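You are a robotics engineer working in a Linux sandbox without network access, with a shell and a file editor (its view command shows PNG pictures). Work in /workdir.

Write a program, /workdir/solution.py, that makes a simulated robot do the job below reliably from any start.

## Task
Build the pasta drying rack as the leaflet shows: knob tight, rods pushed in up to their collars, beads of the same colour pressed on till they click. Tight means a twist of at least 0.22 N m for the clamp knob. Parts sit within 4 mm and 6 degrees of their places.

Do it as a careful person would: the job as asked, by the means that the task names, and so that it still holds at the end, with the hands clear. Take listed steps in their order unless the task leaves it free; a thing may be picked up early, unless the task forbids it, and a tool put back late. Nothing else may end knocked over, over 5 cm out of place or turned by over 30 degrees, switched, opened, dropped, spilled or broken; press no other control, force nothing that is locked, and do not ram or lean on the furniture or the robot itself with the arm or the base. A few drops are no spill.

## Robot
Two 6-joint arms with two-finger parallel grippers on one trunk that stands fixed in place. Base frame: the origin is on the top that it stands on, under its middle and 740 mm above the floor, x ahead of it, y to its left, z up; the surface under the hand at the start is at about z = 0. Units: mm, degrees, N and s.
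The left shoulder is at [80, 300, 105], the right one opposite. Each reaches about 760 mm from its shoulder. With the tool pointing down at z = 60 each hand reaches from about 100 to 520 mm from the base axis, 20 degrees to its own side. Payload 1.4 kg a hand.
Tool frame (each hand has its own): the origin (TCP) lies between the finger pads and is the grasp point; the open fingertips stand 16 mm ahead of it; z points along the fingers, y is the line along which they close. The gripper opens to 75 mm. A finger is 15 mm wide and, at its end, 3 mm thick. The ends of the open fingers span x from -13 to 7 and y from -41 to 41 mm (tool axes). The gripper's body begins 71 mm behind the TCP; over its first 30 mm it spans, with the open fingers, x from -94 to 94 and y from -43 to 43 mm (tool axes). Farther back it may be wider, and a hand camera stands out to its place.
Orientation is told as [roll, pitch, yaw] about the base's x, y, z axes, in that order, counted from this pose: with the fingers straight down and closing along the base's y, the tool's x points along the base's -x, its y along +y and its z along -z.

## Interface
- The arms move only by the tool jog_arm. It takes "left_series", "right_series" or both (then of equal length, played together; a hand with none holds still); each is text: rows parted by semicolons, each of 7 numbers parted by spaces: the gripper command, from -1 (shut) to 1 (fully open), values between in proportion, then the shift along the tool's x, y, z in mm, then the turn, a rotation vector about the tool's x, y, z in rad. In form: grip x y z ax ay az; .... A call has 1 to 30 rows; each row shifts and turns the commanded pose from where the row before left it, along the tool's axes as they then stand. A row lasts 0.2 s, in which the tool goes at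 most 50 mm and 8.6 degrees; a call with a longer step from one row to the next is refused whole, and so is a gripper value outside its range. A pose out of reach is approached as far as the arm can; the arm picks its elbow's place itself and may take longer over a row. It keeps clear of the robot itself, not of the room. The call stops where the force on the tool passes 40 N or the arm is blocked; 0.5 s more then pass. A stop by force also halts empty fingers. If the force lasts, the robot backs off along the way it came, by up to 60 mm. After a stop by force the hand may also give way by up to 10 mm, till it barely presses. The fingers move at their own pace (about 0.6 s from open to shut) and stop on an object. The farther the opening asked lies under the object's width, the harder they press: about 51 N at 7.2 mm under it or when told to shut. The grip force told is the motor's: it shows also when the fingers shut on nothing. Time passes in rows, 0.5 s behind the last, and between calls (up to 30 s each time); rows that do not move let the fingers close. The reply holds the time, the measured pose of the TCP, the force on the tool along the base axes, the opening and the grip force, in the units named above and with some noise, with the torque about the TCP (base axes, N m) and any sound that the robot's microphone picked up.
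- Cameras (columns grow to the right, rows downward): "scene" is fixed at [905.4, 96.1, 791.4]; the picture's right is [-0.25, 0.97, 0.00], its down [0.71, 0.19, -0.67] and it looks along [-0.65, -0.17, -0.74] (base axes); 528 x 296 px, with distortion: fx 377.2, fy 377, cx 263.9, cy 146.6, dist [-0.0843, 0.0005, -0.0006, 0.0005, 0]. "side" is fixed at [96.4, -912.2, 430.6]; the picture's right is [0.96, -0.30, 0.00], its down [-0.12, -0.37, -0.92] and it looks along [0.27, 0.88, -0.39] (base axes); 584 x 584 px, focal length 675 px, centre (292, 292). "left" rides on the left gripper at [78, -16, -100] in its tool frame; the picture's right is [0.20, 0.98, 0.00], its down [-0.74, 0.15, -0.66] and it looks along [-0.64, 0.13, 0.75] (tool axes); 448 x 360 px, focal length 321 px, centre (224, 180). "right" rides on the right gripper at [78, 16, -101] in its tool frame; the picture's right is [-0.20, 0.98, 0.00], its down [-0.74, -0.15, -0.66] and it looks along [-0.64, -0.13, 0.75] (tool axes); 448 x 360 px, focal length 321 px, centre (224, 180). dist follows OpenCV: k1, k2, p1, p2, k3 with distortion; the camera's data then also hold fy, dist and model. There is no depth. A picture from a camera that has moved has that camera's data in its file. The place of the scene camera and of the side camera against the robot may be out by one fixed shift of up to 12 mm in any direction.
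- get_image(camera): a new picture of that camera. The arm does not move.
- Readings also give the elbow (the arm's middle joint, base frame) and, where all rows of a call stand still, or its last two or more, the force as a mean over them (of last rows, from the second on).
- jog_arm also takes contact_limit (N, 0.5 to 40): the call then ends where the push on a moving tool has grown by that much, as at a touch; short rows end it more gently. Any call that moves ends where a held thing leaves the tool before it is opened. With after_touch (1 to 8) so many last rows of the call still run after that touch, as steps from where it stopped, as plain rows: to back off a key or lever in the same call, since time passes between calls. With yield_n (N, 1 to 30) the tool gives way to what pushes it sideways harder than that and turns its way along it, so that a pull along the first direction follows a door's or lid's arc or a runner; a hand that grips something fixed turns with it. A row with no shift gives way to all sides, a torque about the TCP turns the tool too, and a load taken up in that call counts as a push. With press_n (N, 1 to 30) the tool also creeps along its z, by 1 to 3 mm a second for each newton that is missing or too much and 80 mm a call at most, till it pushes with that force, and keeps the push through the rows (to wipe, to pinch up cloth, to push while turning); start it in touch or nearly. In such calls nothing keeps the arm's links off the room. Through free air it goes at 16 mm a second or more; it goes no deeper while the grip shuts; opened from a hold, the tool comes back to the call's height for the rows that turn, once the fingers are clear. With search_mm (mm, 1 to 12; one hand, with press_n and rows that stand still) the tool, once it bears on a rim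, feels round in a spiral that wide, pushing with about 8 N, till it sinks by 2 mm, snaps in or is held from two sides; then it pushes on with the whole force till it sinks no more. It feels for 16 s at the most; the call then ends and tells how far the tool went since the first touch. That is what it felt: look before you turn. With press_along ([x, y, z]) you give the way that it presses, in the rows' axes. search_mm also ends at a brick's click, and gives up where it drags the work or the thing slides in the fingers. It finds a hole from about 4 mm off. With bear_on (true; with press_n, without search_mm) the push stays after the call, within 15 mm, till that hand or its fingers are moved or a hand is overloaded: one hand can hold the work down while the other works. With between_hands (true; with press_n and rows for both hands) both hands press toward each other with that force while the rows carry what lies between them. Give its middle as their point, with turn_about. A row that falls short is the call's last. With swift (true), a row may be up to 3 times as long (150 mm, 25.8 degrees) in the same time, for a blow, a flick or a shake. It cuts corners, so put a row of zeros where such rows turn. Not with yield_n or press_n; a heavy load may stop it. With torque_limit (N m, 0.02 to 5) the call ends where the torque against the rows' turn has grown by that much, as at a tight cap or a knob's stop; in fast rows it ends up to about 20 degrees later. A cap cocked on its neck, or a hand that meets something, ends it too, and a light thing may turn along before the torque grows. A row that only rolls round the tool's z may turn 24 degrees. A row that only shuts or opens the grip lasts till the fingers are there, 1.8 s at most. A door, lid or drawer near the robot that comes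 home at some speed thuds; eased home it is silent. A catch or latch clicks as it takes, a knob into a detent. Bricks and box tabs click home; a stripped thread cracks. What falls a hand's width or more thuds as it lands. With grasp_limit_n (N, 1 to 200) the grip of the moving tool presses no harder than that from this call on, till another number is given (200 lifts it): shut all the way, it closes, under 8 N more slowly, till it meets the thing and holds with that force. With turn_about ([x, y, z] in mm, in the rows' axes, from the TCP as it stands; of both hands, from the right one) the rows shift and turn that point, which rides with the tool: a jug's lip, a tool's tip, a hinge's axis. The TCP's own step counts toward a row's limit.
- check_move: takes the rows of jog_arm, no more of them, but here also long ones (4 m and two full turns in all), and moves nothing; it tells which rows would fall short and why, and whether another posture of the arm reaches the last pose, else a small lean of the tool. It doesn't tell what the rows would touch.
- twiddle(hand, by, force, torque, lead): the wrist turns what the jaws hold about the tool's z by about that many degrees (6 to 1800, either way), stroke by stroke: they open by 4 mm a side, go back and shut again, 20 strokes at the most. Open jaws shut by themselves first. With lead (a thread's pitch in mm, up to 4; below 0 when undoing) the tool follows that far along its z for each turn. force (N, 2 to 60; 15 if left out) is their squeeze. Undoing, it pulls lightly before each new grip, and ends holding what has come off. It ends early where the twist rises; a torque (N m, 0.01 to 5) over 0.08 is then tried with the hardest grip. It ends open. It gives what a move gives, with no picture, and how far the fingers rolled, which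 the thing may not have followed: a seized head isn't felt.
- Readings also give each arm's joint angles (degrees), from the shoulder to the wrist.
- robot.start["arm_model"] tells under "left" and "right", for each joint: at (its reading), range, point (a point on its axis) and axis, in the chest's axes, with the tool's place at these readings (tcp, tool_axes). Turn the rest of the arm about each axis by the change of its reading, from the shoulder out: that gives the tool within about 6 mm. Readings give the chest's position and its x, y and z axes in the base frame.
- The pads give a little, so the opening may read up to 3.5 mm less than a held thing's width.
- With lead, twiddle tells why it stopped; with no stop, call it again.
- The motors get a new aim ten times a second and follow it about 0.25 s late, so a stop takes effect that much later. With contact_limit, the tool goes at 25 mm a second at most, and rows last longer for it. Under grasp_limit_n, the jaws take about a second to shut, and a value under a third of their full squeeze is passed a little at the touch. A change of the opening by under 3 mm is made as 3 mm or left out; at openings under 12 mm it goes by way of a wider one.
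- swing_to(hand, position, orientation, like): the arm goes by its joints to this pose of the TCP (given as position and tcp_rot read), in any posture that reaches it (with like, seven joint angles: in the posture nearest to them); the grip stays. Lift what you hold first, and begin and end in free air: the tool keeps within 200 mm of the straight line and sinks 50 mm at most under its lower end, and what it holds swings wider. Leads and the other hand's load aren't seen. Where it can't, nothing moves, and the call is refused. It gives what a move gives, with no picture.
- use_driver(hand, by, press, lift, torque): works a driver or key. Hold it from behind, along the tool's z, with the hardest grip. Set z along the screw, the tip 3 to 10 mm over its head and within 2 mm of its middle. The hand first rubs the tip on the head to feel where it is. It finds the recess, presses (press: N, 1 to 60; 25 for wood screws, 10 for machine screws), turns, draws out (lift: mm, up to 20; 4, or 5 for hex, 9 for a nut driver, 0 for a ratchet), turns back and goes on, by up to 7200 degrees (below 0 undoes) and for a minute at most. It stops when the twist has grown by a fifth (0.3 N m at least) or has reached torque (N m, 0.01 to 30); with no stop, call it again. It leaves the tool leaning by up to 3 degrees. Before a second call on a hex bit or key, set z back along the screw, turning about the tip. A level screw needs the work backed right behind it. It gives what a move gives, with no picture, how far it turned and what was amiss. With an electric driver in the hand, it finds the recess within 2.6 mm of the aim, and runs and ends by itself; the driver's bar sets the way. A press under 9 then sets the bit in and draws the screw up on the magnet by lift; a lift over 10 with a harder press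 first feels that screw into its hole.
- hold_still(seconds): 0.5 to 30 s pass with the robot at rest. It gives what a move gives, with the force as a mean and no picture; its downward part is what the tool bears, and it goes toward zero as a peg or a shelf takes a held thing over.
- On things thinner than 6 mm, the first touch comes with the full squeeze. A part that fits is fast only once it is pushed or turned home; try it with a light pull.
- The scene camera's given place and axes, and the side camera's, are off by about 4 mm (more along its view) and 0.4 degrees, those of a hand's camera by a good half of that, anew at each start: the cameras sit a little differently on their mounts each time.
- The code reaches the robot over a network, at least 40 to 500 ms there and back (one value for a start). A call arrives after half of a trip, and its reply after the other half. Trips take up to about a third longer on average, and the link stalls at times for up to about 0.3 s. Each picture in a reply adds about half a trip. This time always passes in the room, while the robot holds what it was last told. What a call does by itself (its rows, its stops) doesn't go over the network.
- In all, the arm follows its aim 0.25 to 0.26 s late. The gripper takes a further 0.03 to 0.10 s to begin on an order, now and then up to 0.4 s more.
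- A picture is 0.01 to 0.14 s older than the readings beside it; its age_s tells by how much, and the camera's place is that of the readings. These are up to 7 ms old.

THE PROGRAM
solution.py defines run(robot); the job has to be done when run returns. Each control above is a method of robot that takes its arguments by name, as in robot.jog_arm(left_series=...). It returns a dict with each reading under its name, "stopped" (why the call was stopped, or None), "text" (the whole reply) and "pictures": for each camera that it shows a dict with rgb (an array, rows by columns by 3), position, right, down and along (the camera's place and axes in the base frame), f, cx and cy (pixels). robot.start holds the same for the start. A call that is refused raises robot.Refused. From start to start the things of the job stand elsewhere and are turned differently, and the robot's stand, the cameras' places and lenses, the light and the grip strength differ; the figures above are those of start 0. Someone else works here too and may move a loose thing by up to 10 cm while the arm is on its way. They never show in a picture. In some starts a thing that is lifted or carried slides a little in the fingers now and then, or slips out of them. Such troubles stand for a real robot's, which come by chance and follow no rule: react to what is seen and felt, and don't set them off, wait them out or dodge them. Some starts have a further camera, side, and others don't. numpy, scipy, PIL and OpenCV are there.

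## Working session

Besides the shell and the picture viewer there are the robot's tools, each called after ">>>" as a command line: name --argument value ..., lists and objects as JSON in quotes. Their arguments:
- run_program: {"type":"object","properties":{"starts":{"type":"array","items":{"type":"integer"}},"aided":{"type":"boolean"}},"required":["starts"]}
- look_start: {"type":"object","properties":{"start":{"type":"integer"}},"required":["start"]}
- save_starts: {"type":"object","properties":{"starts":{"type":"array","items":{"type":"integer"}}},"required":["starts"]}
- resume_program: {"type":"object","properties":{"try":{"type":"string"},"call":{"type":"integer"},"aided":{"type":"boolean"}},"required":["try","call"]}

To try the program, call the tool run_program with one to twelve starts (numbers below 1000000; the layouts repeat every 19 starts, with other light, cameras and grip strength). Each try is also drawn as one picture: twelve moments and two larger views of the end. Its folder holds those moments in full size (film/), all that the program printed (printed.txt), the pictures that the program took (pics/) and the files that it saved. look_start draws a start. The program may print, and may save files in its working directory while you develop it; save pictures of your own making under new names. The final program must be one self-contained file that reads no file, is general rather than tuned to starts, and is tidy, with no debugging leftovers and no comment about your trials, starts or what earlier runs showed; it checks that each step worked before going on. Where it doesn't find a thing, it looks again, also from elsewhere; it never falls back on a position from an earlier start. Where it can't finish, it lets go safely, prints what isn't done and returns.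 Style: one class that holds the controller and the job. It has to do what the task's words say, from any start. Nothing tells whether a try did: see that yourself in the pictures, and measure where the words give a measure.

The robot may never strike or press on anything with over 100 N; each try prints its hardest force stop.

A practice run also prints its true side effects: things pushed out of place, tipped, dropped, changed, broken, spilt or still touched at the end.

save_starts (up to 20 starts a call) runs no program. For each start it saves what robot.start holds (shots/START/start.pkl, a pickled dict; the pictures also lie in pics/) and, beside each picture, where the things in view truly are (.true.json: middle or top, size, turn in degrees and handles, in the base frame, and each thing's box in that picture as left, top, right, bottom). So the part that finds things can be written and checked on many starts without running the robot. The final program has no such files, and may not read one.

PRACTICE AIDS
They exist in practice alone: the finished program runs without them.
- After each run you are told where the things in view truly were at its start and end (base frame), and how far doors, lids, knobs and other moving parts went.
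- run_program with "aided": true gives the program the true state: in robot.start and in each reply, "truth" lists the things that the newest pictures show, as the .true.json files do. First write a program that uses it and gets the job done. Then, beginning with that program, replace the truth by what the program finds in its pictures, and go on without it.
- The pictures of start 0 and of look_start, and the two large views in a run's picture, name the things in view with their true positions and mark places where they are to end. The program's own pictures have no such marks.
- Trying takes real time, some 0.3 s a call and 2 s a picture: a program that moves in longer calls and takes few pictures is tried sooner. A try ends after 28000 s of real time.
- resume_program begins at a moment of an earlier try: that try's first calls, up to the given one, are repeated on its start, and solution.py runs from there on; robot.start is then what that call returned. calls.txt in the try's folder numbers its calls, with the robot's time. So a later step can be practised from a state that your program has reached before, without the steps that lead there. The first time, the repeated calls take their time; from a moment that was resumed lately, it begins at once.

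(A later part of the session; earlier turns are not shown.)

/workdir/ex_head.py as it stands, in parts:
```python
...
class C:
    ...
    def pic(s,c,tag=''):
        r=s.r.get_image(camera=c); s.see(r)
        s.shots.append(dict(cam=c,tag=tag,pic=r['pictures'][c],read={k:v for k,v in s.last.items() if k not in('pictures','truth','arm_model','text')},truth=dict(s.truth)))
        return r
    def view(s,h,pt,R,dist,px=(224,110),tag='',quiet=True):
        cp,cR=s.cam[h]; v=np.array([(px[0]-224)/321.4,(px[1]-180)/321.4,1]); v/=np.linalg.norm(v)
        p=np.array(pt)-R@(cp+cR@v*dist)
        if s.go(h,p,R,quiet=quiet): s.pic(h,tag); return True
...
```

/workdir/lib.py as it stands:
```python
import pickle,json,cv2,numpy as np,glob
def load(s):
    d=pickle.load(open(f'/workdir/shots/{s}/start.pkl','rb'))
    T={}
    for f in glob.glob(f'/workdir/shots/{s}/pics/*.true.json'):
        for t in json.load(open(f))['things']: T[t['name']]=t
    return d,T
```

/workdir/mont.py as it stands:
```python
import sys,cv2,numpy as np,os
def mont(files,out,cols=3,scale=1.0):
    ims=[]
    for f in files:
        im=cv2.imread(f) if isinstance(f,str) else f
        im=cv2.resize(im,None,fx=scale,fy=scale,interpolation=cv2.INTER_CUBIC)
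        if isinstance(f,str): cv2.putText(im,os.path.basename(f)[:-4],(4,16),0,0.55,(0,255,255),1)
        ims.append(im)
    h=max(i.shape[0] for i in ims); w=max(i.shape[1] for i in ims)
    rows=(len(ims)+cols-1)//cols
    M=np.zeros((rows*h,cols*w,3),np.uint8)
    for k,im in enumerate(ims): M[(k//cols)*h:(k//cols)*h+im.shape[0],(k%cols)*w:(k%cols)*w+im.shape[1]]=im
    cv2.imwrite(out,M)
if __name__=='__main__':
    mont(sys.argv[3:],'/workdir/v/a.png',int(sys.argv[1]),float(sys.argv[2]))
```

>>> run_program --starts '[5,7,11]' --aided true

```text
start 5: the program ran to its end; ended at 147 s after 102 calls; force stops 0; side effects: none; picture: runs/005_start5/film.png
truly, at the start (base frame, mm): pasta rack base middle [312.0, -37.0, 15.0], turned -83.0 degrees; pasta rack post middle [413.0, 276.0, 95.0], turned -90.0 degrees; pasta rack beam middle [332.0, 112.0, 29.0], turned -90.0 degrees; clamp disc middle [358.0, 276.0, 22.0], turned -90.0 degrees; red drying rod middle [316.0, -284.0, 29.0], turned 2.0 degrees; yellow drying rod middle [366.0, -283.0, 29.0], turned 2.0 degrees; green drying rod middle [416.0, -281.0, 29.0], turned 2.0 degrees; blue drying rod middle [266.0, -286.0, 29.0], turned 2.0 degrees; clamp knob middle [349.0, 204.0, 31.0], turned -55.0 degrees; red end bead middle [248.0, 202.0, 26.0], turned 159.0 degrees; yellow end bead middle [303.0, 202.0, 26.0], turned 159.0 degrees; green end bead middle [248.0, 277.0, 26.0], turned 159.0 degrees; blue end bead middle [303.0, 277.0, 26.0], turned 159.0 degrees; rod holder middle [340.0, -284.0, 15.0], turned -88.0 degrees; pasta rack parts holder middle [332.0, 192.0, 9.0], turned -90.0 degrees; pasta drying rack leaflet middle [565.0, -40.0, 133.0], turned -90.0 degrees
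truly, at the end (base frame, mm): pasta rack base middle [312.0, -37.0, 15.0], turned -83.0 degrees; pasta rack post middle [413.0, 276.0, 95.0], turned -90.0 degrees; pasta rack beam middle [332.0, 112.0, 29.0], turned -90.0 degrees; clamp disc middle [358.0, 276.0, 22.0], turned -90.0 degrees; red drying rod middle [316.0, -284.0, 29.0], turned 2.0 degrees; yellow drying rod middle [366.0, -283.0, 29.0], turned 2.0 degrees; green drying rod middle [416.0, -281.0, 29.0], turned 2.0 degrees; blue drying rod middle [266.0, -286.0, 29.0], turned 2.0 degrees; clamp knob middle [349.0, 204.0, 31.0], turned -55.0 degrees; red end bead middle [248.0, 202.0, 26.0], turned 159.0 degrees; yellow end bead middle [303.0, 202.0, 26.0], turned 159.0 degrees; green end bead middle [248.0, 277.0, 26.0], turned 159.0 degrees; blue end bead middle [303.0, 277.0, 26.0], turned 159.0 degrees; rod holder middle [340.0, -284.0, 15.0], turned -88.0 degrees; pasta rack parts holder middle [332.0, 192.0, 9.0], turned -90.0 degrees
one [-3.8, 0.9, -3.0]
left cmd [269.1 251.6 139.7] err [ 1.3 -1.9  1.2] [-0.1  0.2 -0.1] None [-2.3, -0.2, -2.1]
left cmd [230. 330. 250.] err [ 1.2  1.4 -1.9] [ 0.4  0.2 -0.5] None [-0.2, 0.2, 1.2]
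right cmd [190.4 -53.4  74.7] err [-3.3 -3.7 -0.2] [-0.2  0.4  0.2] None [1.2, 0.0, -0.3]
right cmd [211.1 -94.1 124.3] err [ 1.1  3.  -1.8] [ 0.1 -0.3  0. ] None [-2.0, -1.6, -2.8]
right cmd [ 210.4 -327.   109.9] err [  3.2 105.2   8.9] [5.6 2.  0.3] None [0.1, 1.2, 0.2]
right cmd [ 231.9 -127.1   92. ] err [-2.3 -2.4 -0.8] [-0.2  0.2 -0.3] None [-1.8, -2.2, -1.3]
right cmd [231.9 -15.7 150.6] err [-0.5 -1.3 -1.8] [ 0.1 -0.1  0.6] None [-3.3, -4.2, -3.4]
right cmd [ 303.2 -318.6  105.1] err [-1.5  2.7  0.5] [0.  0.3 0. ] None [1.8, 0.7, 2.8]
right cmd [271.8 -60.4  85.6] err [ 0.4 -3.  -0.2] [0.  0.2 0.2] None [-3.2, -4.0, -2.5]
right cmd [178.9  -3.2  73.3] err [ 1.4  1.7 -0.7] [ 0.2 -0.  -0.1] None [0.5, 2.3, 1.0]
right cmd [ 174.8 -183.3  116.5] err [-1.9  3.2  0.8] [-0.  -0.4 -0.1] None [-0.3, -0.8, -2.1]
right cmd [ 284.1 -133.7  100.2] err [-0.2 -2.3 -0.8] [-0.2 -0.1  0.1] None [0.4, -0.1, 0.2]
right cmd [ 233.4 -138.9  110.6] err [2.6 0.2 0.3] [-0.1  0.8 -0.1] None [1.1, -0.5, -0.3]
right cmd [ 260.5 -352.1  152.9] err [-3.5 -0.2 -1.5] [ 0.  -0.2 -0.4] None [-0.7, 1.7, -0.3]
right cmd [320.8 -91.   80.9] err [-1.7 -0.9  1.7] [ 0.3  0.2 -0.4] None [2.0, 1.0, 0.1]
right cmd [ 228.1 -106.3   91.5] err [1.4 0.2 1.3] [-0.3  0.   0.8] None [2.9, 2.7, 2.3]
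right cmd [ 195.9 -271.   155.2] err [-0.8  1.3 -4.5] [-0.   0.4  0.1] None [-1.0, 0.7, -2.5]
right cmd [137.8 -11.  147.9] err [ 1.3 -5.   0.9] [-0.4 -0.4 -0.2] None [0.4, -3.1, -1.5]
right cmd [ 242.3 -148.   117.5] err [1.6 5.7 3.6] [ 0.8 -0.8 -0.3] None [-0.6, 0.6, 0.0]
right cmd [ 221.3 -258.3  127. ] err [-1.4 -1.  -3. ] [-0.2  0.9  1.1] None [-1.5, -0.4, -2.2]
right cmd [ 232.2 -148.7  145.5] err [ 0.9 -2.9  0.1] [-0.4 -0.2 -1.2] None [0.0, -1.7, -1.8]
right cmd [180.8 -47.4 156. ] err [-0.4  0.3  2. ] [ 0.5 -0.2  0.6] None [0.2, -4.1, -3.6]
right cmd [ 181.  -328.6  116.8] err [ 1.4 78.6 14.2] [-7.8  0.3  2.7] None [-0.8, 1.4, 0.2]
right cmd [ 323.3 -124.    92.2] err [-140.7 -126.3   38.9] [ -2.5 -13.8 -72.3] None [-0.9, 1.2, 0.3]
right cmd [134.2 -89.7 126.6] err [-1.2 -0.9 -3.3] [-0.1  0.9 -0. ] None [1.4, -2.5, -1.4]
right cmd [ 217.8 -303.2  171. ] err [0.3 1.4 1.6] [ 0.  -0.6  0.1] None [-2.2, -1.2, -3.3]
right cmd [ 230. -330.  250.] err [ 0.5 -1.1 -0.5] [-0.5  0.4  0.2] None [1.7, 0.6, 3.7]

start 7: the program ran to its end; ended at 165 s after 102 calls; force stops 0; side effects: none; picture: runs/005_start7/film.png
truly, at the start (base frame, mm): pasta rack base middle [365.0, 19.0, 15.0], turned -96.0 degrees; pasta rack post middle [460.0, 330.0, 95.0], turned -89.0 degrees; pasta rack beam middle [384.0, 164.0, 29.0], turned -89.0 degrees; clamp disc middle [405.0, 329.0, 22.0], turned -89.0 degrees; red drying rod middle [373.0, -308.0, 29.0], turned -1.0 degrees; yellow drying rod middle [423.0, -308.0, 29.0], turned -1.0 degrees; green drying rod middle [473.0, -309.0, 29.0], turned -1.0 degrees; blue drying rod middle [323.0, -307.0, 29.0], turned -1.0 degrees; clamp knob middle [449.0, 236.0, 31.0], turned 77.0 degrees; red end bead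 middle [297.0, 252.0, 26.0], turned 161.0 degrees; yellow end bead middle [352.0, 253.0, 26.0], turned 161.0 degrees; green end bead middle [295.0, 327.0, 26.0], turned 161.0 degrees; blue end bead middle [350.0, 328.0, 26.0], turned 161.0 degrees; rod holder middle [398.0, -308.0, 15.0], turned -91.0 degrees; pasta rack parts holder middle [382.0, 244.0, 9.0], turned -89.0 degrees; pasta drying rack leaflet middle [615.0, 10.0, 133.0], turned -90.0 degrees
truly, at the end (base frame, mm): pasta rack base middle [274.0, -7.0, 15.0], turned -99.0 degrees; pasta rack post middle [460.0, 330.0, 95.0], turned -89.0 degrees; pasta rack beam middle [384.0, 164.0, 29.0], turned -89.0 degrees; clamp disc middle [405.0, 329.0, 22.0], turned -89.0 degrees; red drying rod middle [373.0, -308.0, 29.0], turned -1.0 degrees; yellow drying rod middle [423.0, -308.0, 29.0], turned -1.0 degrees; green drying rod middle [473.0, -309.0, 29.0], turned -1.0 degrees; blue drying rod middle [323.0, -307.0, 29.0], turned -1.0 degrees; clamp knob middle [449.0, 236.0, 31.0], turned 77.0 degrees; red end bead middle [297.0, 252.0, 26.0], turned 161.0 degrees; yellow end bead middle [352.0, 253.0, 26.0], turned 161.0 degrees; green end bead middle [295.0, 327.0, 26.0], turned 161.0 degrees; blue end bead middle [350.0, 328.0, 26.0], turned 161.0 degrees; rod holder middle [398.0, -308.0, 15.0], turned -91.0 degrees; pasta rack parts holder middle [382.0, 244.0, 9.0], turned -89.0 degrees
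 [0.1, -1.4, 0.5]
left cmd [327.3 274.2 128.7] err [ 1.6 -1.4 -1.5] [-0.2  0.4 -0. ] None [3.2, -1.7, 1.7]
left cmd [230. 330. 250.] err [ 1.8  1.6 -0.9] [ 0.3 -0.  -0. ] None [1.4, -1.2, 0.6]
right cmd [290.  -21.1 112.3] err [-1.7 -2.7  0.2] [ 0.   0.1 -0.4] None [-1.7, -3.8, -1.7]
right cmd [185.6   6.1 175.7] err [1.8 2.2 0.3] [0.2 0.2 0.9] None [-0.1, -2.4, -2.2]
right cmd [ 251.1 -389.6  153.5] err [-3.   2.7 -1.9] [-0.  -0.  -0.4] None [1.1, -1.8, 0.9]
right cmd [207.7 -38.9 112.9] err [-3.2 -5.6  2.1] [-0.4  0.3  0.1] None [0.2, -2.6, -0.1]
right cmd [ 353.2 -107.5   87.2] err [1.7 1.9 0.6] [ 0.4 -0.7 -0.4] None [-3.1, -1.0, -1.0]
right cmd [ 308.5 -372.3  106. ] err [ 2.4  1.2 -2.3] [-0.   0.2  0.4] None [-1.0, 3.2, -1.2]
right cmd [357.1 -76.1 106.4] err [-0.3 -3.6  3.1] [ 0.  -0.6 -0.1] None [-3.9, -2.6, -2.3]
right cmd [366.  -75.2  85.6] err [-0.4  2.5 -3. ] [-0.7  1.  -0.2] None [3.0, 1.5, 0.3]
right cmd [ 347.8 -342.9  104.1] err [ 1.9  2.  -0.2] [ 0.8 -0.1  0.2] None [1.2, -0.6, 0.4]
right cmd [220.9 -49.1 128.2] err [ 0.5 -3.6 -2.7] [-0.2 -0.3  0.1] None [-0.9, -2.0, -2.2]
right cmd [168.  -54.2 151.7] err [0.2 2.1 1.6] [-0.   0.4  0.3] None [1.4, 1.3, 1.3]
right cmd [ 312.3 -315.5  170.1] err [-4.8  0.9 -0.9] [ 0.1 -0.6 -0.1] None [-3.8, -0.4, -2.8]
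right cmd [ 259.3 -166.4   91.2] err [ 3.  -2.6  1.5] [-0.4  0.2 -1. ] None [3.1, 0.7, 1.4]
right cmd [167.6 -60.9  84.2] err [-0.5 -2.4 -1.7] [0.2 0.  0.7] None [-0.2, -2.1, -2.8]
right cmd [ 342.1 -353.5  102.1] err [-2.3  4.9  1.6] [-0.  -0.  -0.3] None [-2.3, 2.1, -2.2]
right cmd [ 264.2 -199.9  128.2] err [ 1.1 -4.1 -0.6] [-0.3  0.1 -0. ] None [1.3, -0.4, 0.9]
right cmd [ 199.6 -113.5  142.6] err [-2.   0.3 -0.1] [ 0.5 -0.   0.3] None [-0.4, -3.4, -2.8]
right cmd [ 353.5 -353.2   98.7] err [-0.1 -0.4  1.2] [-0.4 -0.3  0.1] None [-3.6, 1.3, -1.8]
right cmd [289.7 -88.1 151.7] err [ 4.1 -2.7  2.1] [ 0.  -0.2 -0.1] None [-2.6, -3.2, -2.9]
right cmd [115.2   8.8 105.7] err [ 25.6 -14.3   8.7] [-3.2  2.4 15.1] None [3.6, -0.9, 1.1]
right cmd [ 312.  -413.8  105.2] err [-86.9 205.6   0.4] [  2.1   1.1 -23.1] None [-1.7, 2.1, -2.1]
right cmd [ 229.6 -189.6  100.4] err [ -4.5 -18.6   5.1] [ -7.9  -0.2 -45.6] None [-0.7, 1.6, -0.9]
right cmd [271.9 -87.4 170.9] err [-2.9 -1.8  0.5] [0.4 0.3 0.1] None [-2.7, -2.9, -3.8]
right cmd [ 194.1 -321.1  147. ] err [ 4.1 -0.   2.5] [-0.5 -0.2  0.2] None [0.2, 1.5, 1.6]
right cmd [ 230. -330.  250.] err [-1.9  1.5 -1.9] [0.3 0.2 0.4] None [-1.1, -1.5, -3.0]

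start 11: the program ran to its end; ended at 188 s after 102 calls; force stops 0; side effects: none; picture: runs/005_start11/film.png
truly, at the start (base frame, mm): pasta rack base middle [370.0, -91.0, 15.0], turned -85.0 degrees; pasta rack post middle [452.0, 232.0, 95.0], turned -91.0 degrees; pasta rack beam middle [371.0, 67.0, 29.0], turned -90.0 degrees; clamp disc middle [397.0, 232.0, 22.0], turned -90.0 degrees; red drying rod middle [369.0, -388.0, 29.0], turned -3.0 degrees; yellow drying rod middle [419.0, -390.0, 29.0], turned -3.0 degrees; green drying rod middle [469.0, -392.0, 29.0], turned -3.0 degrees; blue drying rod middle [319.0, -385.0, 29.0], turned -3.0 degrees; clamp knob middle [389.0, 142.0, 31.0], turned 39.0 degrees; red end bead middle [286.0, 158.0, 26.0], turned 159.0 degrees; yellow end bead middle [341.0, 158.0, 26.0], turned 159.0 degrees; green end bead middle [287.0, 233.0, 26.0], turned 159.0 degrees; blue end bead middle [342.0, 233.0, 26.0], turned 159.0 degrees; pasta rack parts holder middle [371.0, 147.0, 9.0], turned -90.0 degrees; rod holder middle [393.0, -389.0, 15.0], turned -93.0 degrees; pasta drying rack leaflet middle [615.0, -90.0, 133.0], turned -90.0 degrees
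truly, at the end (base frame, mm): pasta rack base middle [370.0, -91.0, 15.0], turned -85.0 degrees; pasta rack post middle [452.0, 232.0, 95.0], turned -91.0 degrees; pasta rack beam middle [371.0, 67.0, 29.0], turned -90.0 degrees; clamp disc middle [397.0, 232.0, 22.0], turned -90.0 degrees; red drying rod middle [369.0, -388.0, 29.0], turned -3.0 degrees; yellow drying rod middle [419.0, -390.0, 29.0], turned -3.0 degrees; green drying rod middle [469.0, -392.0, 29.0], turned -3.0 degrees; blue drying rod middle [319.0, -385.0, 29.0], turned -3.0 degrees; clamp knob middle [389.0, 142.0, 31.0], turned 39.0 degrees; red end bead middle [286.0, 158.0, 26.0], turned 159.0 degrees; yellow end bead middle [341.0, 158.0, 26.0], turned 159.0 degrees; green end bead middle [287.0, 233.0, 26.0], turned 159.0 degrees; blue end bead middle [342.0, 233.0, 26.0], turned 159.0 degrees; rod holder middle [393.0, -389.0, 15.0], turned -93.0 degrees; pasta rack parts holder middle [371.0, 147.0, 9.0], turned -90.0 degrees
, -3.0]
left cmd [292.7 192.4 166.2] err [-1.7 -0.9  1.1] [ 0.2 -0.5  0.3] None [-2.9, 0.1, -2.7]
left cmd [230. 330. 250.] err [ 3.1 -2.   4.1] [-0.2 -0.2 -0.7] None [0.7, -0.8, 1.5]
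right cmd [207.7 -75.4 140.7] err [-2.1 -1.9 -0. ] [0.3 0.4 0.3] None [0.2, -1.3, -1.7]
right cmd [316.3 -88.8 119.4] err [0.3 1.4 2.5] [ 0.  -0.8  0. ] None [-4.2, -2.7, -3.4]
right cmd [ 355.9 -419.2  100.4] err [-0.3  0.  -0.7] [-0.3  0.2 -0.2] None [2.7, -1.3, 0.3]
right cmd [ 326.8 -279.8  189.9] err [ 0.5 -0.5  0.8] [ 0.7 -0.1 -0.5] None [2.5, 0.2, 0.8]
right cmd [174.4 -73.2 121.6] err [-3.5 -2.8 -0.7] [-0.3  0.5  0.6] None [1.1, -3.4, -2.3]
right cmd [ 226.1 -414.4  138.6] err [-22.9 145.1  -5.8] [-4.1 -3.1 -3.1] None [1.1, 1.4, 3.6]
right cmd [ 313.6 -224.4  194.2] err [ 1.  -2.2 -1.5] [ 0.2 -0.1 -0.5] None [0.7, 0.3, 0.3]
right cmd [ 309.7 -189.2  112.4] err [-0.8  1.8  2. ] [-0.4 -0.4  0.9] None [3.1, 0.6, 1.8]
right cmd [ 245.  -419.4   99.6] err [-4.9  1.6 -3. ] [ 0.4  1.4 -0.5] None [1.5, -0.1, 0.4]
right cmd [ 199.1 -239.   134.3] err [ 2.4  0.1 -0.1] [ 0.2 -0.1 -0.6] None [-1.5, 1.3, -2.1]
right cmd [ 363.1 -221.3  158.8] err [-2.6  0.5  1.1] [-0.  -0.8  0.3] None [-2.2, 0.1, -1.7]
right cmd [ 310.1 -379.1  101.3] err [3.9 1.  3.4] [-0.2  0.3  0.9] None [-0.5, 0.6, 0.2]
right cmd [272.9 -91.5 144.8] err [ 0.5 -1.7 -3.1] [ 0.2 -0.  -0.3] None [-1.3, -2.2, -2.1]
right cmd [270.1 -32.2 127.3] err [ 0.1 -0.7  0.4] [ 0.1  0.4 -0.2] None [-2.0, -1.8, -1.3]
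right cmd [ 323.9 -447.4   92.5] err [-0.2  2.1  4.6] [-0.7 -0.1 -0.2] None [1.1, -0.6, 0.1]
right cmd [ 254.4 -109.9  134.8] err [-0.7 -2.7 -1. ] [ 0.2 -0.   0.3] None [-1.9, -3.4, -3.4]
right cmd [ 334.3 -183.   137.4] err [-0.6  0.1  1.5] [ 0.  -0.3 -0.3] None [-3.5, -1.2, -2.5]
right cmd [ 363.  -430.9  138.3] err [3.2 4.4 1.7] [ 0.3 -0.1  0.3] None [3.9, -0.6, 2.1]
right cmd [307.8 -95.1  92.8] err [-3.  -5.8 -3.2] [-0.5  0.5  0.1] None [-1.7, -2.9, -0.9]
right cmd [ 263.1 -184.2  150.1] err [2.7 4.3 0.9] [ 0.2 -0.7 -0.4] None [-1.1, -1.1, -2.4]
right cmd [ 296.4 -417.2  115. ] err [-2.1 -0.4 -2.2] [-0.   0.6  0.1] None [-3.3, 2.5, -1.5]
right cmd [ 178.6 -206.1  125.5] err [ 41.4 -71.9  -2.6] [-5.8  2.9 -2.2] None [-0.9, -0.7, 1.3]
right cmd [ 282.3 -320.4  117.8] err [-3.3  2.4 -1.7] [-0.2  0.3 -0.1] None [-1.7, 2.2, -2.2]
right cmd [ 194.7 -364.2  177.9] err [ 2.3 -0.6 -1.6] [ 0.4 -0.2  0.8] None [-1.2, -0.4, -0.9]
right cmd [ 230. -330.  250.] err [-0.2 -2.2  0.3] [-0.1 -0.3 -0.8] None [-1.0, -0.8, -3.9]
```

```bash
cd /workdir; python3 -c "
import pickle,glob,numpy as np
for f in sorted(glob.glob('runs/005_*/log.pkl')):
    D=pickle.load(open(f,'rb')); print(f)
    keys=set()
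    for r in D['log']:
        for l in r['text'].split('\n'):
            if 'short' in l or 'sound' in l or 'heard' in l: print('  ',r['time'],l[:260],r['right_joint angles'])
    pb=None
    for i,s in enumerate(D['shots']):
        b=s['truth']['pasta rack base']['centre']
        if b!=pb: print('  shot',i,s['read']['time'],s['cam'],b,s['read'][s['cam']+'_position'], D['shots'][i-1]['read'][s['cam']+'_position']); pb=b
"
```

```text
runs/005_start11/log.pkl
   121.0 right hand out of reach, approached as far as the arm can: row 8 (row 8: the arm would meet the robot's body; short by 29.0 mm and 1.0 degrees) [24.0, -46.9, 0.0, 132.9, 65.2, 101.9, 5.4]
   177.9 right hand out of reach, approached as far as the arm can: row 7 (row 7: the arm would meet the robot's body; short by 25.0 mm and 2.0 degrees) [-5.9, -44.8, 0.0, 135.3, 61.8, 69.1, -31.3]
  shot 0 11.3 left [370.0, -91.0, 15.0] [329.3, -63.5, 86.4] [230.6, 329.3, 249.5]
runs/005_start5/log.pkl
   21.2 left hand out of reach, approached as far as the arm can: row 7 (row 7: the arm would meet the robot's body; short by 26.0 mm and 4.0 degrees) [-12.7, -31.1, 0.0, 99.0, 82.2, 83.9, -10.7]
   84.0 right hand out of reach, approached as far as the arm can: row 5 (row 5: the arm would meet the robot's body; short by 15.0 mm and 1.0 degrees) [37.6, -38.6, 0.0, 133.3, 59.2, 99.9, -4.0]
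   137.4 right hand out of reach, approached as far as the arm can: row 8 (row 8: the arm would meet the robot's body; short by 21.0 mm and 2.0 degrees) [15.9, -52.3, 0.0, 134.5, 66.8, 85.6, 2.4]
   138.8 right hand out of reach, approached as far as the arm can: row 1 (row 1: the arm would meet the robot's body; short by 17.0 mm and 6.0 degrees) [14.6, -52.3, 0.0, 134.5, 66.8, 84.5, 1.4]
  shot 0 9.6 left [312.0, -37.0, 15.0] [269.3, -4.2, 92.7] [231.1, 331.8, 249.1]
runs/005_start7/log.pkl
   151.0 right hand out of reach, approached as far as the arm can: row 14 (row 14: the arm would meet the robot's body; short by 4.0 mm and 2.0 degrees) [81.0, -7.3, 0.0, 115.4, 53.1, 115.5, 71.9]
   154.0 right hand out of reach, approached as far as the arm can: row 8 (row 8: the arm would meet the robot's body; short by 13.0 mm and 1.0 degrees) [18.4, -38.8, 0.0, 137.6, 51.4, 76.6, -4.8]
   155.5 right hand out of reach, approached as far as the arm can: row 1 (row 1: the arm would meet the robot's body; short by 3.0 mm and 7.0 degrees) [18.4, -38.7, 0.0, 137.6, 51.3, 76.6, -4.8]
  shot 0 9.7 left [365.0, 19.0, 15.0] [284.8, 84.5, 84.8] [231.3, 332.0, 249.8]
  shot 31 111.5 right [333.0, 9.0, 15.0] [365.6, -72.7, 82.6] [356.8, -79.7, 109.5]
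  shot 32 114.8 right [274.0, -7.0, 15.0] [349.7, -340.9, 103.9] [365.6, -72.7, 82.6]
```

```bash
cd /workdir; mkdir -p src; cat > src/a_geom.py <<'E'
"""Builds the pasta drying rack: post, beam, disc, knob, four rods and four beads."""
from types import SimpleNamespace

import cv2
import numpy as np
from scipy.optimize import least_squares
from scipy.spatial import ConvexHull
from scipy.spatial.transform import Rotation

X, Y, Z = np.eye(3)
TOOL_DOWN = np.diag([-1.0, 1.0, -1.0])


# ---------------------------------------------------------------- poses (4 x 4, mm)

def unit(v):
    v = np.asarray(v, float)
    return v / np.maximum(np.linalg.norm(v, axis=-1, keepdims=True), 1e-12)


def rot(vector):
    """Rotation matrix of a rotation vector in radians."""
    return cv2.Rodrigues(np.asarray(vector, float))[0]


def spin(axis, degrees):
    return rot(unit(axis) * np.radians(degrees))


def rotvec(R):
    return Rotation.from_matrix(R).as_rotvec()


def angle(a, b):
    return np.degrees(np.arccos(np.clip(unit(a) @ unit(b), -1, 1)))


def wrap(degrees, period=360.0):
    return (degrees + period / 2) % period - period / 2


def align(a, b):
    """The least rotation that takes direction a to direction b."""
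    return spin(np.cross(a, b), angle(a, b))


def pose(p=(0, 0, 0), R=None):
    T = np.eye(4)
    T[:3, 3] = p
    if R is not None:
        T[:3, :3] = R
    return T


def flat(x, y, z, yaw):
    return pose((x, y, z), spin(Z, yaw))


def yaw_of(T):
    return np.degrees(np.arctan2(T[1, 0], T[0, 0]))


def inv(T):
    return pose(-T[:3, :3].T @ T[:3, 3], T[:3, :3].T)


def apply(T, points):
    return np.asarray(points, float) @ T[:3, :3].T + T[:3, 3]


def nudge(T, step):
    """T shifted and turned along its own axes."""
    return T @ pose(step[:3], rot(step[3:]))


def offset(A, B):
    """The step for which nudge(A, step) is B."""
    D = inv(A) @ B
    return np.r_[D[:3, 3], rotvec(D[:3, :3])]


def shifted(T, v):
    return pose(v) @ T


def turned(T, R, pivot):
    """T turned by R about a point of the base frame."""
    return pose(pivot - R @ pivot, R) @ T


def blend(A, B, share):
    step = rotvec(A[:3, :3].T @ B[:3, :3]) * share
    return pose(A[:3, 3] + share * (B[:3, 3] - A[:3, 3]), A[:3, :3] @ rot(step))


def heading(yaw, lean, roll=0.0):
    """Tool axes with the fingers leaning from straight down toward the compass direction yaw."""
    return spin(Z, yaw) @ spin(Y, -lean) @ spin(X, roll) @ TOOL_DOWN


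# ---------------------------------------------------------------- shapes

def new_shape():
    """Convex solids, sharp edges, outlines of round surfaces and painted surface points."""
    return SimpleNamespace(solids=[], edges=np.zeros((0, 12)), rounds=np.zeros((0, 9)), spots=[])


def add_solid(shape, corners):
    corners = np.asarray(corners, float)
    planes = np.unique(ConvexHull(corners).equations.round(4), axis=0)
    shape.solids.append(SimpleNamespace(planes=planes, corners=corners))


def add_edge(shape, a, b, face_a, face_b=None, pitch=2.0):
    a, b = np.asarray(a, float), np.asarray(b, float)
    length = np.linalg.norm(b - a)
    count = int(np.clip(length / pitch, 3, 36))
    end = min(1.5 / length, 0.2)
    points = a + np.linspace(end, 1 - end, count)[:, None] * (b - a)
    rest = np.r_[unit(b - a), face_a, face_a if face_b is None else face_b]
    shape.edges = np.vstack([shape.edges, np.c_[points, np.tile(rest, (count, 1))]])


def add_outline(shape, corners, normal):
    for a, b in zip(corners, np.roll(corners, -1, axis=0)):
        add_edge(shape, a, b, normal)


def add_box(shape, low, high, bottom=True):
    ends = np.array([low, high], float)
    add_solid(shape, [(x, y, z) for x in ends[:, 0] for y in ends[:, 1] for z in ends[:, 2]])
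    for k in range(3):
        i, j = (k + 1) % 3, (k + 2) % 3
        for si, sj in ((0, 0), (0, 1), (1, 0), (1, 1)):
            a, b = ends.copy()
            a[i] = b[i] = ends[si, i]
            a[j] = b[j] = ends[sj, j]
            if bottom or max(a[2], b[2]) > ends[0, 2]:
                add_edge(shape, a, b, np.eye(3)[i] * (2 * si - 1), np.eye(3)[j] * (2 * sj - 1))


def ring(axis, count):
    u = unit(np.cross(axis, X if abs(axis[0]) < 0.9 else Y))
    turn = np.linspace(0, 2 * np.pi, count, endpoint=False)[:, None]
    return np.cos(turn) * u + np.sin(turn) * np.cross(axis, u)


def add_circle(shape, centre, axis, radius, faces=((0, 1), (0, 1))):
    """A round edge; the normals of its two faces are given as (outward, along the axis)."""
    out = ring(axis, int(np.clip(3 * radius, 14, 48)))
    normals = [unit(r * out + z * axis) for r, z in faces]
    shape.edges = np.vstack([shape.edges, np.c_[centre + radius * out, np.cross(axis, out), normals[0], normals[1]]])


def add_lathe(shape, axis, profile, rims=(), pitch=2.0):
    """A convex turned body from (place on the axis, radius) pairs; rims are its sharp corners."""
    profile = np.asarray(profile, float)
    add_solid(shape, np.vstack([z * axis + r * ring(axis, 12) for z, r in profile]))
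    steps = np.diff(profile, axis=0)
    normals = np.vstack([(0, -1), unit(np.c_[steps[:, 0], -steps[:, 1]]), (0, 1)])
    for start, step, normal in zip(profile, steps, normals[1:]):
        count = int(np.clip(np.hypot(*step) / pitch, 1, 30))
        for z, r in start + (np.arange(count)[:, None] + 0.5) / count * step:
            shape.rounds = np.vstack([shape.rounds, np.r_[z * axis, axis, r, normal]])
    for i in rims:
        add_circle(shape, profile[i, 0] * axis, axis, profile[i, 1], normals[i:i + 2])


def add_spots(shape, paint, points, normals):
    points = np.atleast_2d(np.asarray(points, float))
    shape.spots.append((paint, points, np.broadcast_to(np.asarray(normals, float), points.shape)))


def grid(xs, ys, zs):
    return np.array([(x, y, z) for x in np.atleast_1d(xs) for y in np.atleast_1d(ys) for z in np.atleast_1d(zs)], float)


def visible_edges(shape, eye):
    """Points on the edges that face the eye, and the normals of the planes through edge and eye."""
    E = shape.edges
    sight = unit(eye - E[:, :3])
    facing = np.maximum((sight * E[:, 6:9]).sum(1), (sight * E[:, 9:]).sum(1)) > 0.1
    across = np.cross(E[:, 3:6], sight)
    facing &= np.linalg.norm(across, axis=1) > 0.15
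    points, planes = [E[facing, :3]], [unit(across[facing])]
    S = shape.rounds
    if len(S):
        sight, axis = eye - S[:, :3], S[:, 3:6]
        height = (sight * axis).sum(1)
        side = sight - height[:, None] * axis
        cosine = (S[:, 6] - S[:, 8] * height / S[:, 7]) / np.maximum(np.linalg.norm(side, axis=1), 1e-6)
        keep = np.abs(cosine) < 0.97
        S, axis, side, cosine = S[keep], axis[keep], unit(side[keep]), cosine[keep, None]
        for sign in (1, -1):
            out = cosine * side + sign * np.sqrt(1 - cosine ** 2) * np.cross(axis, side)
            points.append(S[:, :3] + S[:, 6:7] * out)
            planes.append(S[:, 7:8] * out + S[:, 8:9] * axis)
    return np.vstack(points), np.vstack(planes)


def hidden(eye, points, blockers):
    """Which points lie behind one of the blockers, given as (shape, pose, margin)."""
    result = np.zeros(len(points), bool)
    for shape, T, margin in blockers:
        back = inv(T)
        start, rays = apply(back, eye), (points - eye) @ T[:3, :3]
        for solid in shape.solids:
            height = solid.planes[:, :3] @ start + solid.planes[:, 3] - margin
            slope = rays @ solid.planes[:, :3].T
            slope[np.abs(slope) < 1e-9] = 1e-9
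            cross = -height / slope
            enter = np.maximum(np.where(slope < 0, cross, 0).max(1), 0)
            leave = np.minimum(np.where(slope > 0, cross, 1).min(1), 1)
            result |= enter < leave
    return result


def distance_to(shape, T, points):
    """About how far the nearest of the points lies outside the shape."""
    local = apply(inv(T), points)
    return min((local @ s.planes[:, :3].T + s.planes[:, 3]).max(1).min() for s in shape.solids)


# ---------------------------------------------------------------- pictures

def project(view, points):
    local = apply(inv(view.T), points)
    depth = np.maximum(local[..., 2:], 1e-3)
    return local[..., :2] / depth * view.f + view.centre


def in_frame(view, pixels, border=2):
    height, width = view.rgb.shape[:2]
    return ((pixels >= border) & (pixels <= (width - 1 - border, height - 1 - border))).all(-1)


def ray(view, pixel):
    pixel = np.asarray(pixel, float)
    local = np.concatenate([(pixel - view.centre) / view.f, np.ones(pixel.shape[:-1] + (1,))], axis=-1)
    return unit(local @ view.T[:3, :3].T)


def on_level(view, pixel, z):
    """Where the sight line of a pixel meets the level z."""
    sight = ray(view, pixel)
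    return view.T[:3, 3] + sight * (z - view.T[2, 3]) / np.minimum(sight[..., 2:], -1e-3)


def sample(image, pixels):
    """Interpolated values of an image at an array of pixel places."""
    places = np.clip(pixels, -9, 9999).astype(np.float32).reshape(-1, 1, 2)
    parts = [cv2.remap(image, places[i:i + 30000], None, cv2.INTER_LINEAR, borderMode=cv2.BORDER_REPLICATE)
             for i in range(0, len(places), 30000)]
    values = np.concatenate(parts) if parts else np.zeros(0, np.float32)
    return values.reshape(pixels.shape[:-1] + image.shape[2:])

E
cat > dev.py <<'E'
import sys,pickle,glob,json
exec(open('/workdir/src/a_geom.py').read())
from mont import mont
def runlog(n,st=None):
    return pickle.load(open(glob.glob(f'/workdir/runs/{int(n):03d}_start{"*" if st is None else st}')[0]+'/log.pkl','rb'))
def mkview(pic):
    R=Rotation.from_matrix(np.array([pic['right'],pic['down'],pic['along']]).T).as_matrix()
    v=SimpleNamespace(T=pose(pic['position'],R),f=pic['f'],centre=np.array([pic['cx']-.5,pic['cy']-.5]),rgb=pic['rgb'])
    return v
def tpose(t,z=None,dy=0):
    c=t['centre']; return flat(c[0],c[1],c[2] if z is None else z,t['yaw']+dy)
def draw(view,items,scale=2,crop=None,gamma=0.7,flip=True):
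    im=(255*(view.rgb[:,:,::-1]/255.)**gamma).astype(np.uint8)
    im=cv2.resize(im,None,fx=scale,fy=scale,interpolation=cv2.INTER_CUBIC)
    for it in items:
        if isinstance(it[0],np.ndarray): px,col=it
        else:
            sh,T,col=it
            P,M=visible_edges(sh,apply(inv(T),view.T[:3,3])); P=apply(T,P)
            P=P[~hidden(view.T[:3,3],P,[(sh,T,-0.3)])]; px=project(view,P)
        for u in px:
            if np.abs(u).max()<2000: cv2.circle(im,tuple(((u+.5)*scale*16-8).astype(int)),14,col,-1,cv2.LINE_AA,4)
    if crop is not None:
        x,y,w,h=[int(c*scale) for c in crop]; x=int(np.clip(x-w//2,0,im.shape[1]-w)); y=int(np.clip(y-h//2,0,im.shape[0]-h)); im=im[y:y+h,x:x+w]
    return np.ascontiguousarray(im[::-1,::-1] if flip else im)
E
cat > t1.py <<'E'
from dev import *
base=new_shape(); add_box(base,(-95,-75,0),(95,75,30),False); add_outline(base,grid([-13,13],[-8,8],30)[[0,1,3,2]],Z)
tray=new_shape(); add_box(tray,(-120,-120,0),(120,120,16),False)
rh=new_shape(); add_box(rh,(-100,-140,0),(100,140,8),False)
ims=[]
for st,idx in((5,(0,2,5,25,26,29)),(11,(0,2,5,25,26,29))):
  S=runlog(5,st)['shots']
  for i in idx:
    s=S[i]; v=mkview(s['pic']); t=s['truth']
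    ims.append(draw(v,[(base,tpose(t['pasta rack base'],0,90),(255,0,0)),(tray,tpose(t['pasta rack parts holder'],0,90),(0,0,255)),(rh,tpose(t['rod holder'],0,90),(0,0,255))],1))
mont(ims,'v/a.png',4)
E
python3 t1.py
```

```text
(no output)
```

View /workdir/v/a.png

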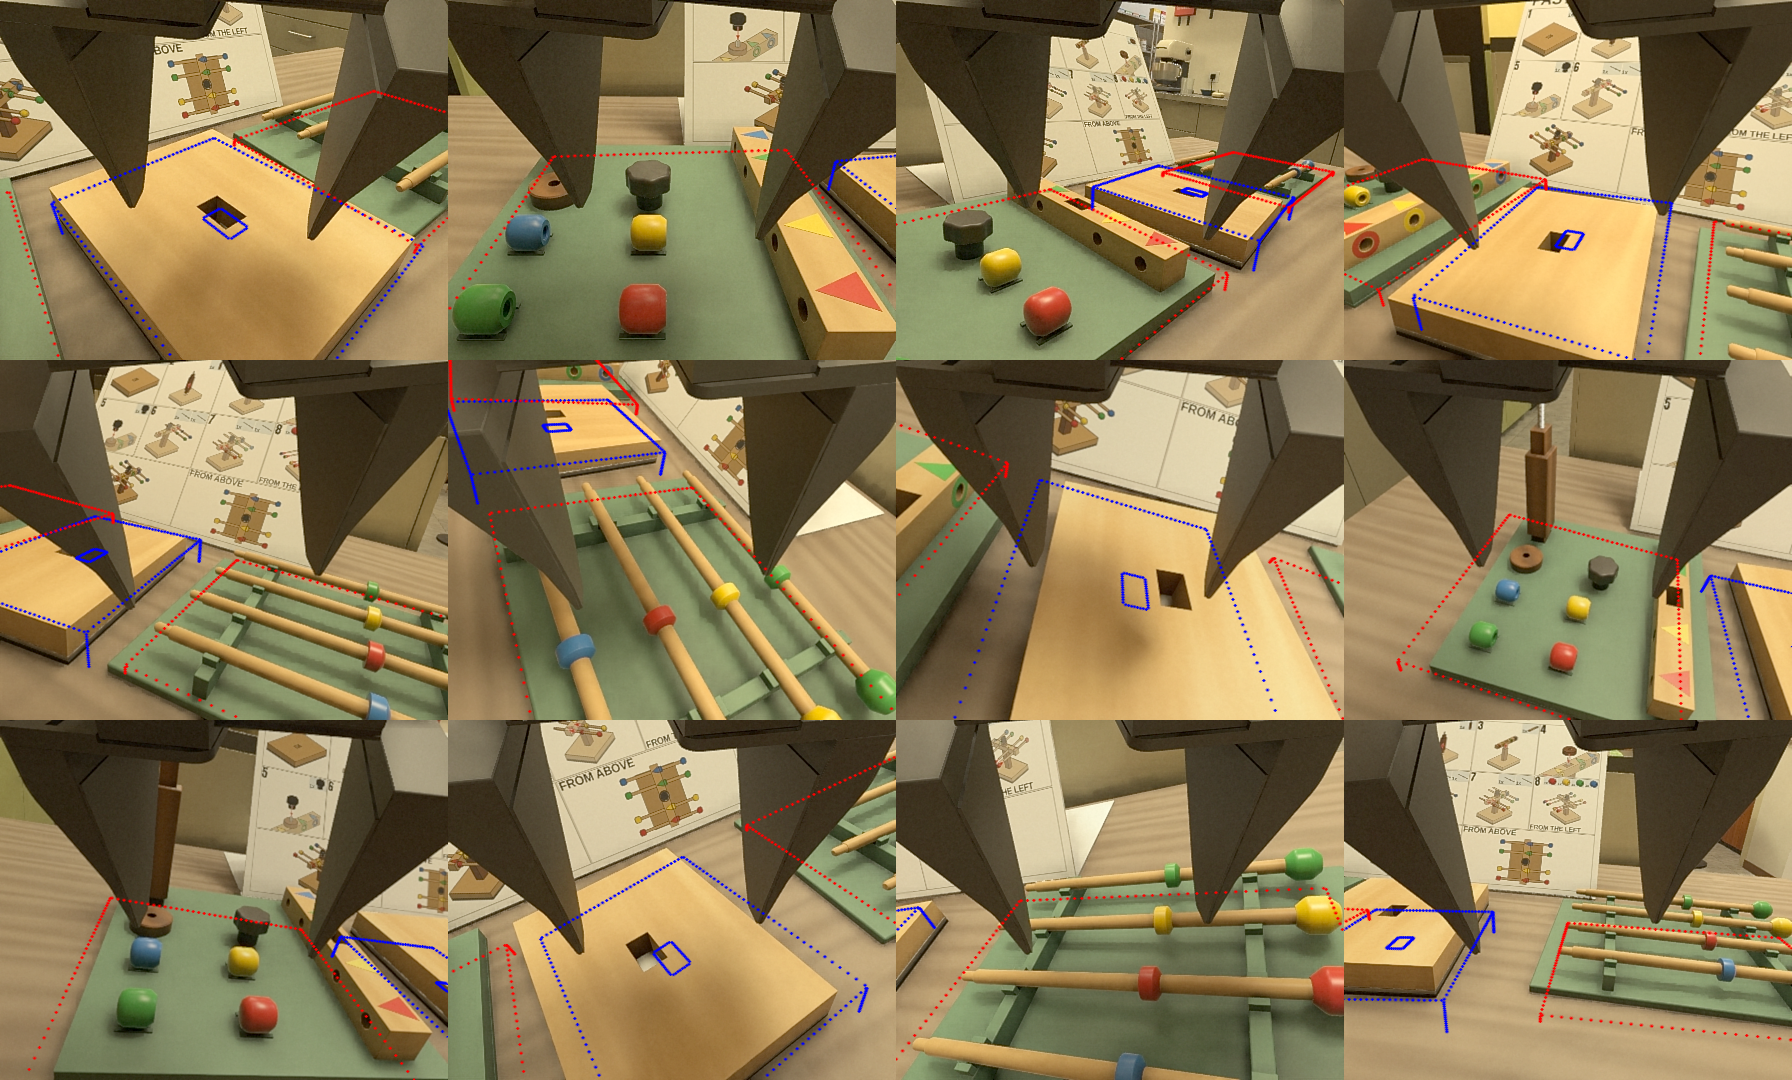

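```bash
cd /workdir; cat > t2.py <<'E'
from dev import *
from lib import load
ims=[];H=np.zeros((400,500))
for s in range(19):
    d,T=load(s)
    for c in ('left','right'):
        rgb=d['pictures'][c]['rgb']; ims.append(cv2.resize(rgb[::-1,::-1,::-1],None,fx=.5,fy=.5,interpolation=cv2.INTER_AREA))
mont(ims,'v/a.png',8)
E
python3 t2.py
```

```text
(no output)
```

View /workdir/v/a.png

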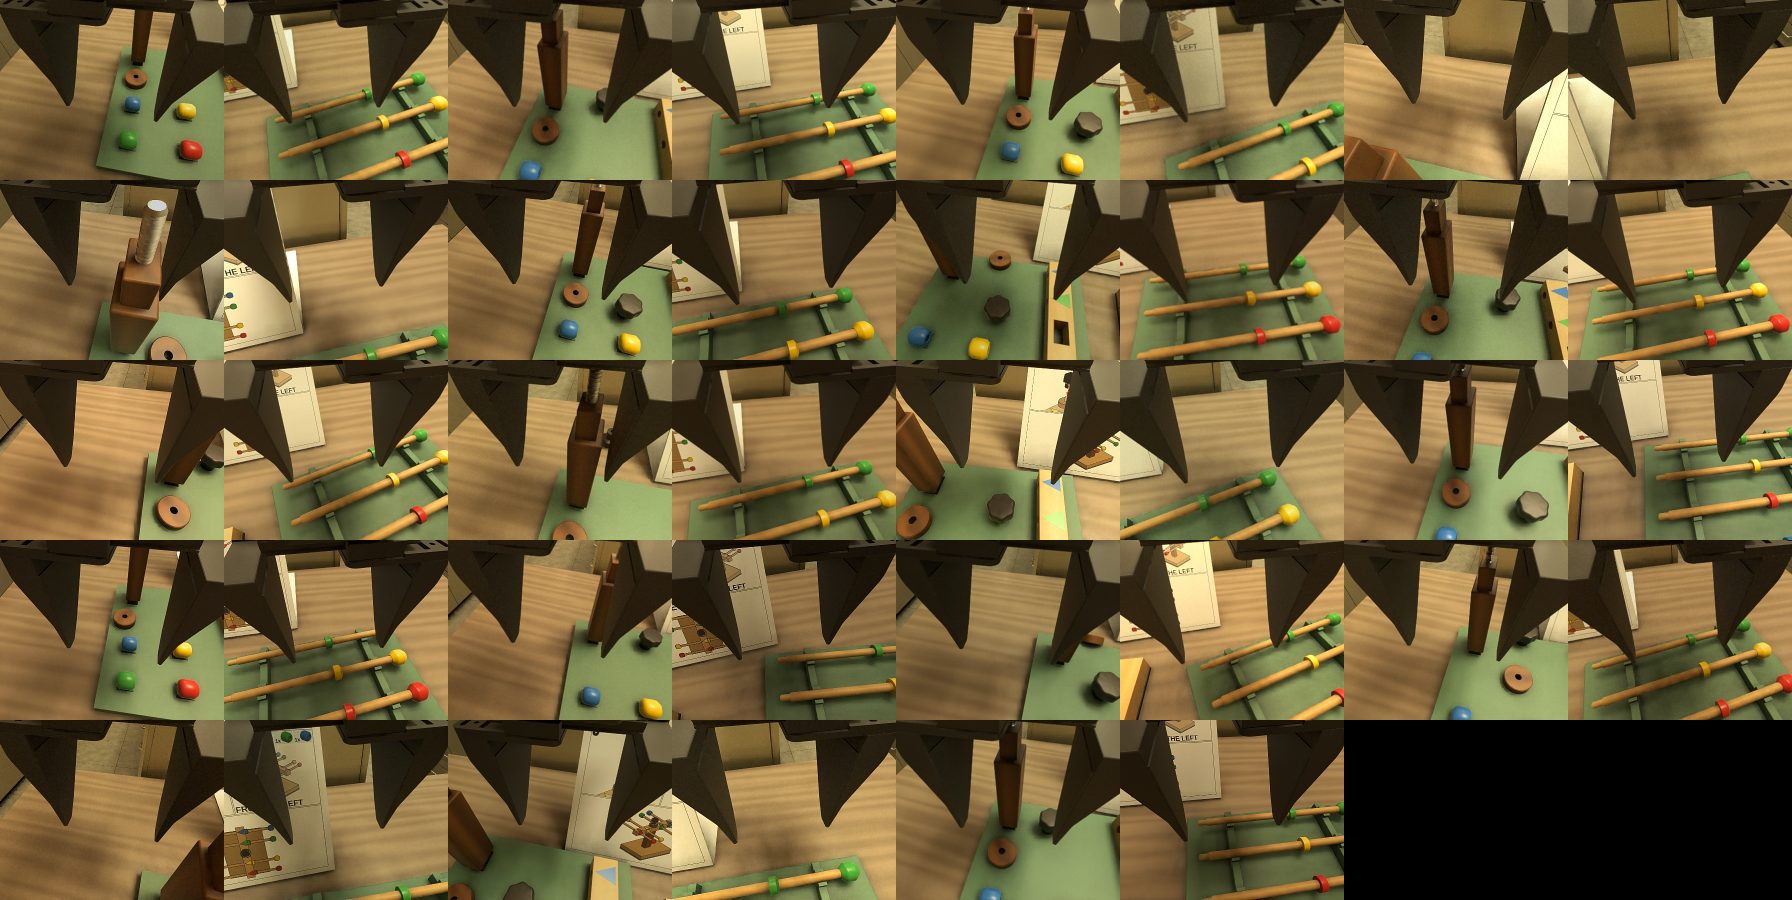

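```bash
cd /workdir; cat > t2.py <<'E'
from dev import *
from lib import load
def plot(rgbs):
    H=np.zeros((420,560)); Cc=np.zeros((420,560,3))
    for rgb in rgbs:
        f=cv2.GaussianBlur(rgb.astype(np.float32),(0,0),1.0)
        g=cv2.morphologyEx(f,cv2.MORPH_GRADIENT,np.ones((5,5))).max(2)
        L=np.log(f+6); m=(g<14)&(f.max(2)>60)&(f.max(2)<250)
        a=(L[...,0]-L[...,1])[m]; b=(L[...,1]-L[...,2])[m]
        x=np.clip((a+1)*200,0,559).astype(int); y=np.clip((1.6-b)*200,0,419).astype(int)
        np.add.at(H,(y,x),1); np.add.at(Cc,(y,x),f[m][:,::-1])
    im=np.where(H[...,None]>1,Cc/np.maximum(H,1)[...,None],255).astype(np.uint8)
    im=np.where(H[...,None]>np.percentile(H[H>0],93),0*im,im)
    for a in np.arange(-1,1.8,.2): cv2.line(im,(int((a+1)*200+.5),410),(int((a+1)*200+.5),419),(0,0,0)); cv2.putText(im,'%.1f'%a,(int((a+1)*200)-10,405),0,.35,(0,0,0))
    for b in np.arange(-.4,1.6,.2): cv2.putText(im,'%.1f-'%b,(0,int((1.6-b)*200)+3),0,.35,(0,0,0))
    return im
ims=[plot([load(s)[0]['pictures'][c]['rgb'] for s in range(19) for c in('left','right')])]
ims.append(plot([load(s)[0]['pictures'][c]['rgb'] for s in range(19) for c in('scene',)]))
for st in(5,11):
    S=runlog(5,st)['shots']
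    for c in('left','right'): ims.append(plot([s['pic']['rgb'] for s in S if s['cam']==c]))
mont(ims,'v/a.png',3)
E
python3 t2.py
```

```text
(no output)
```

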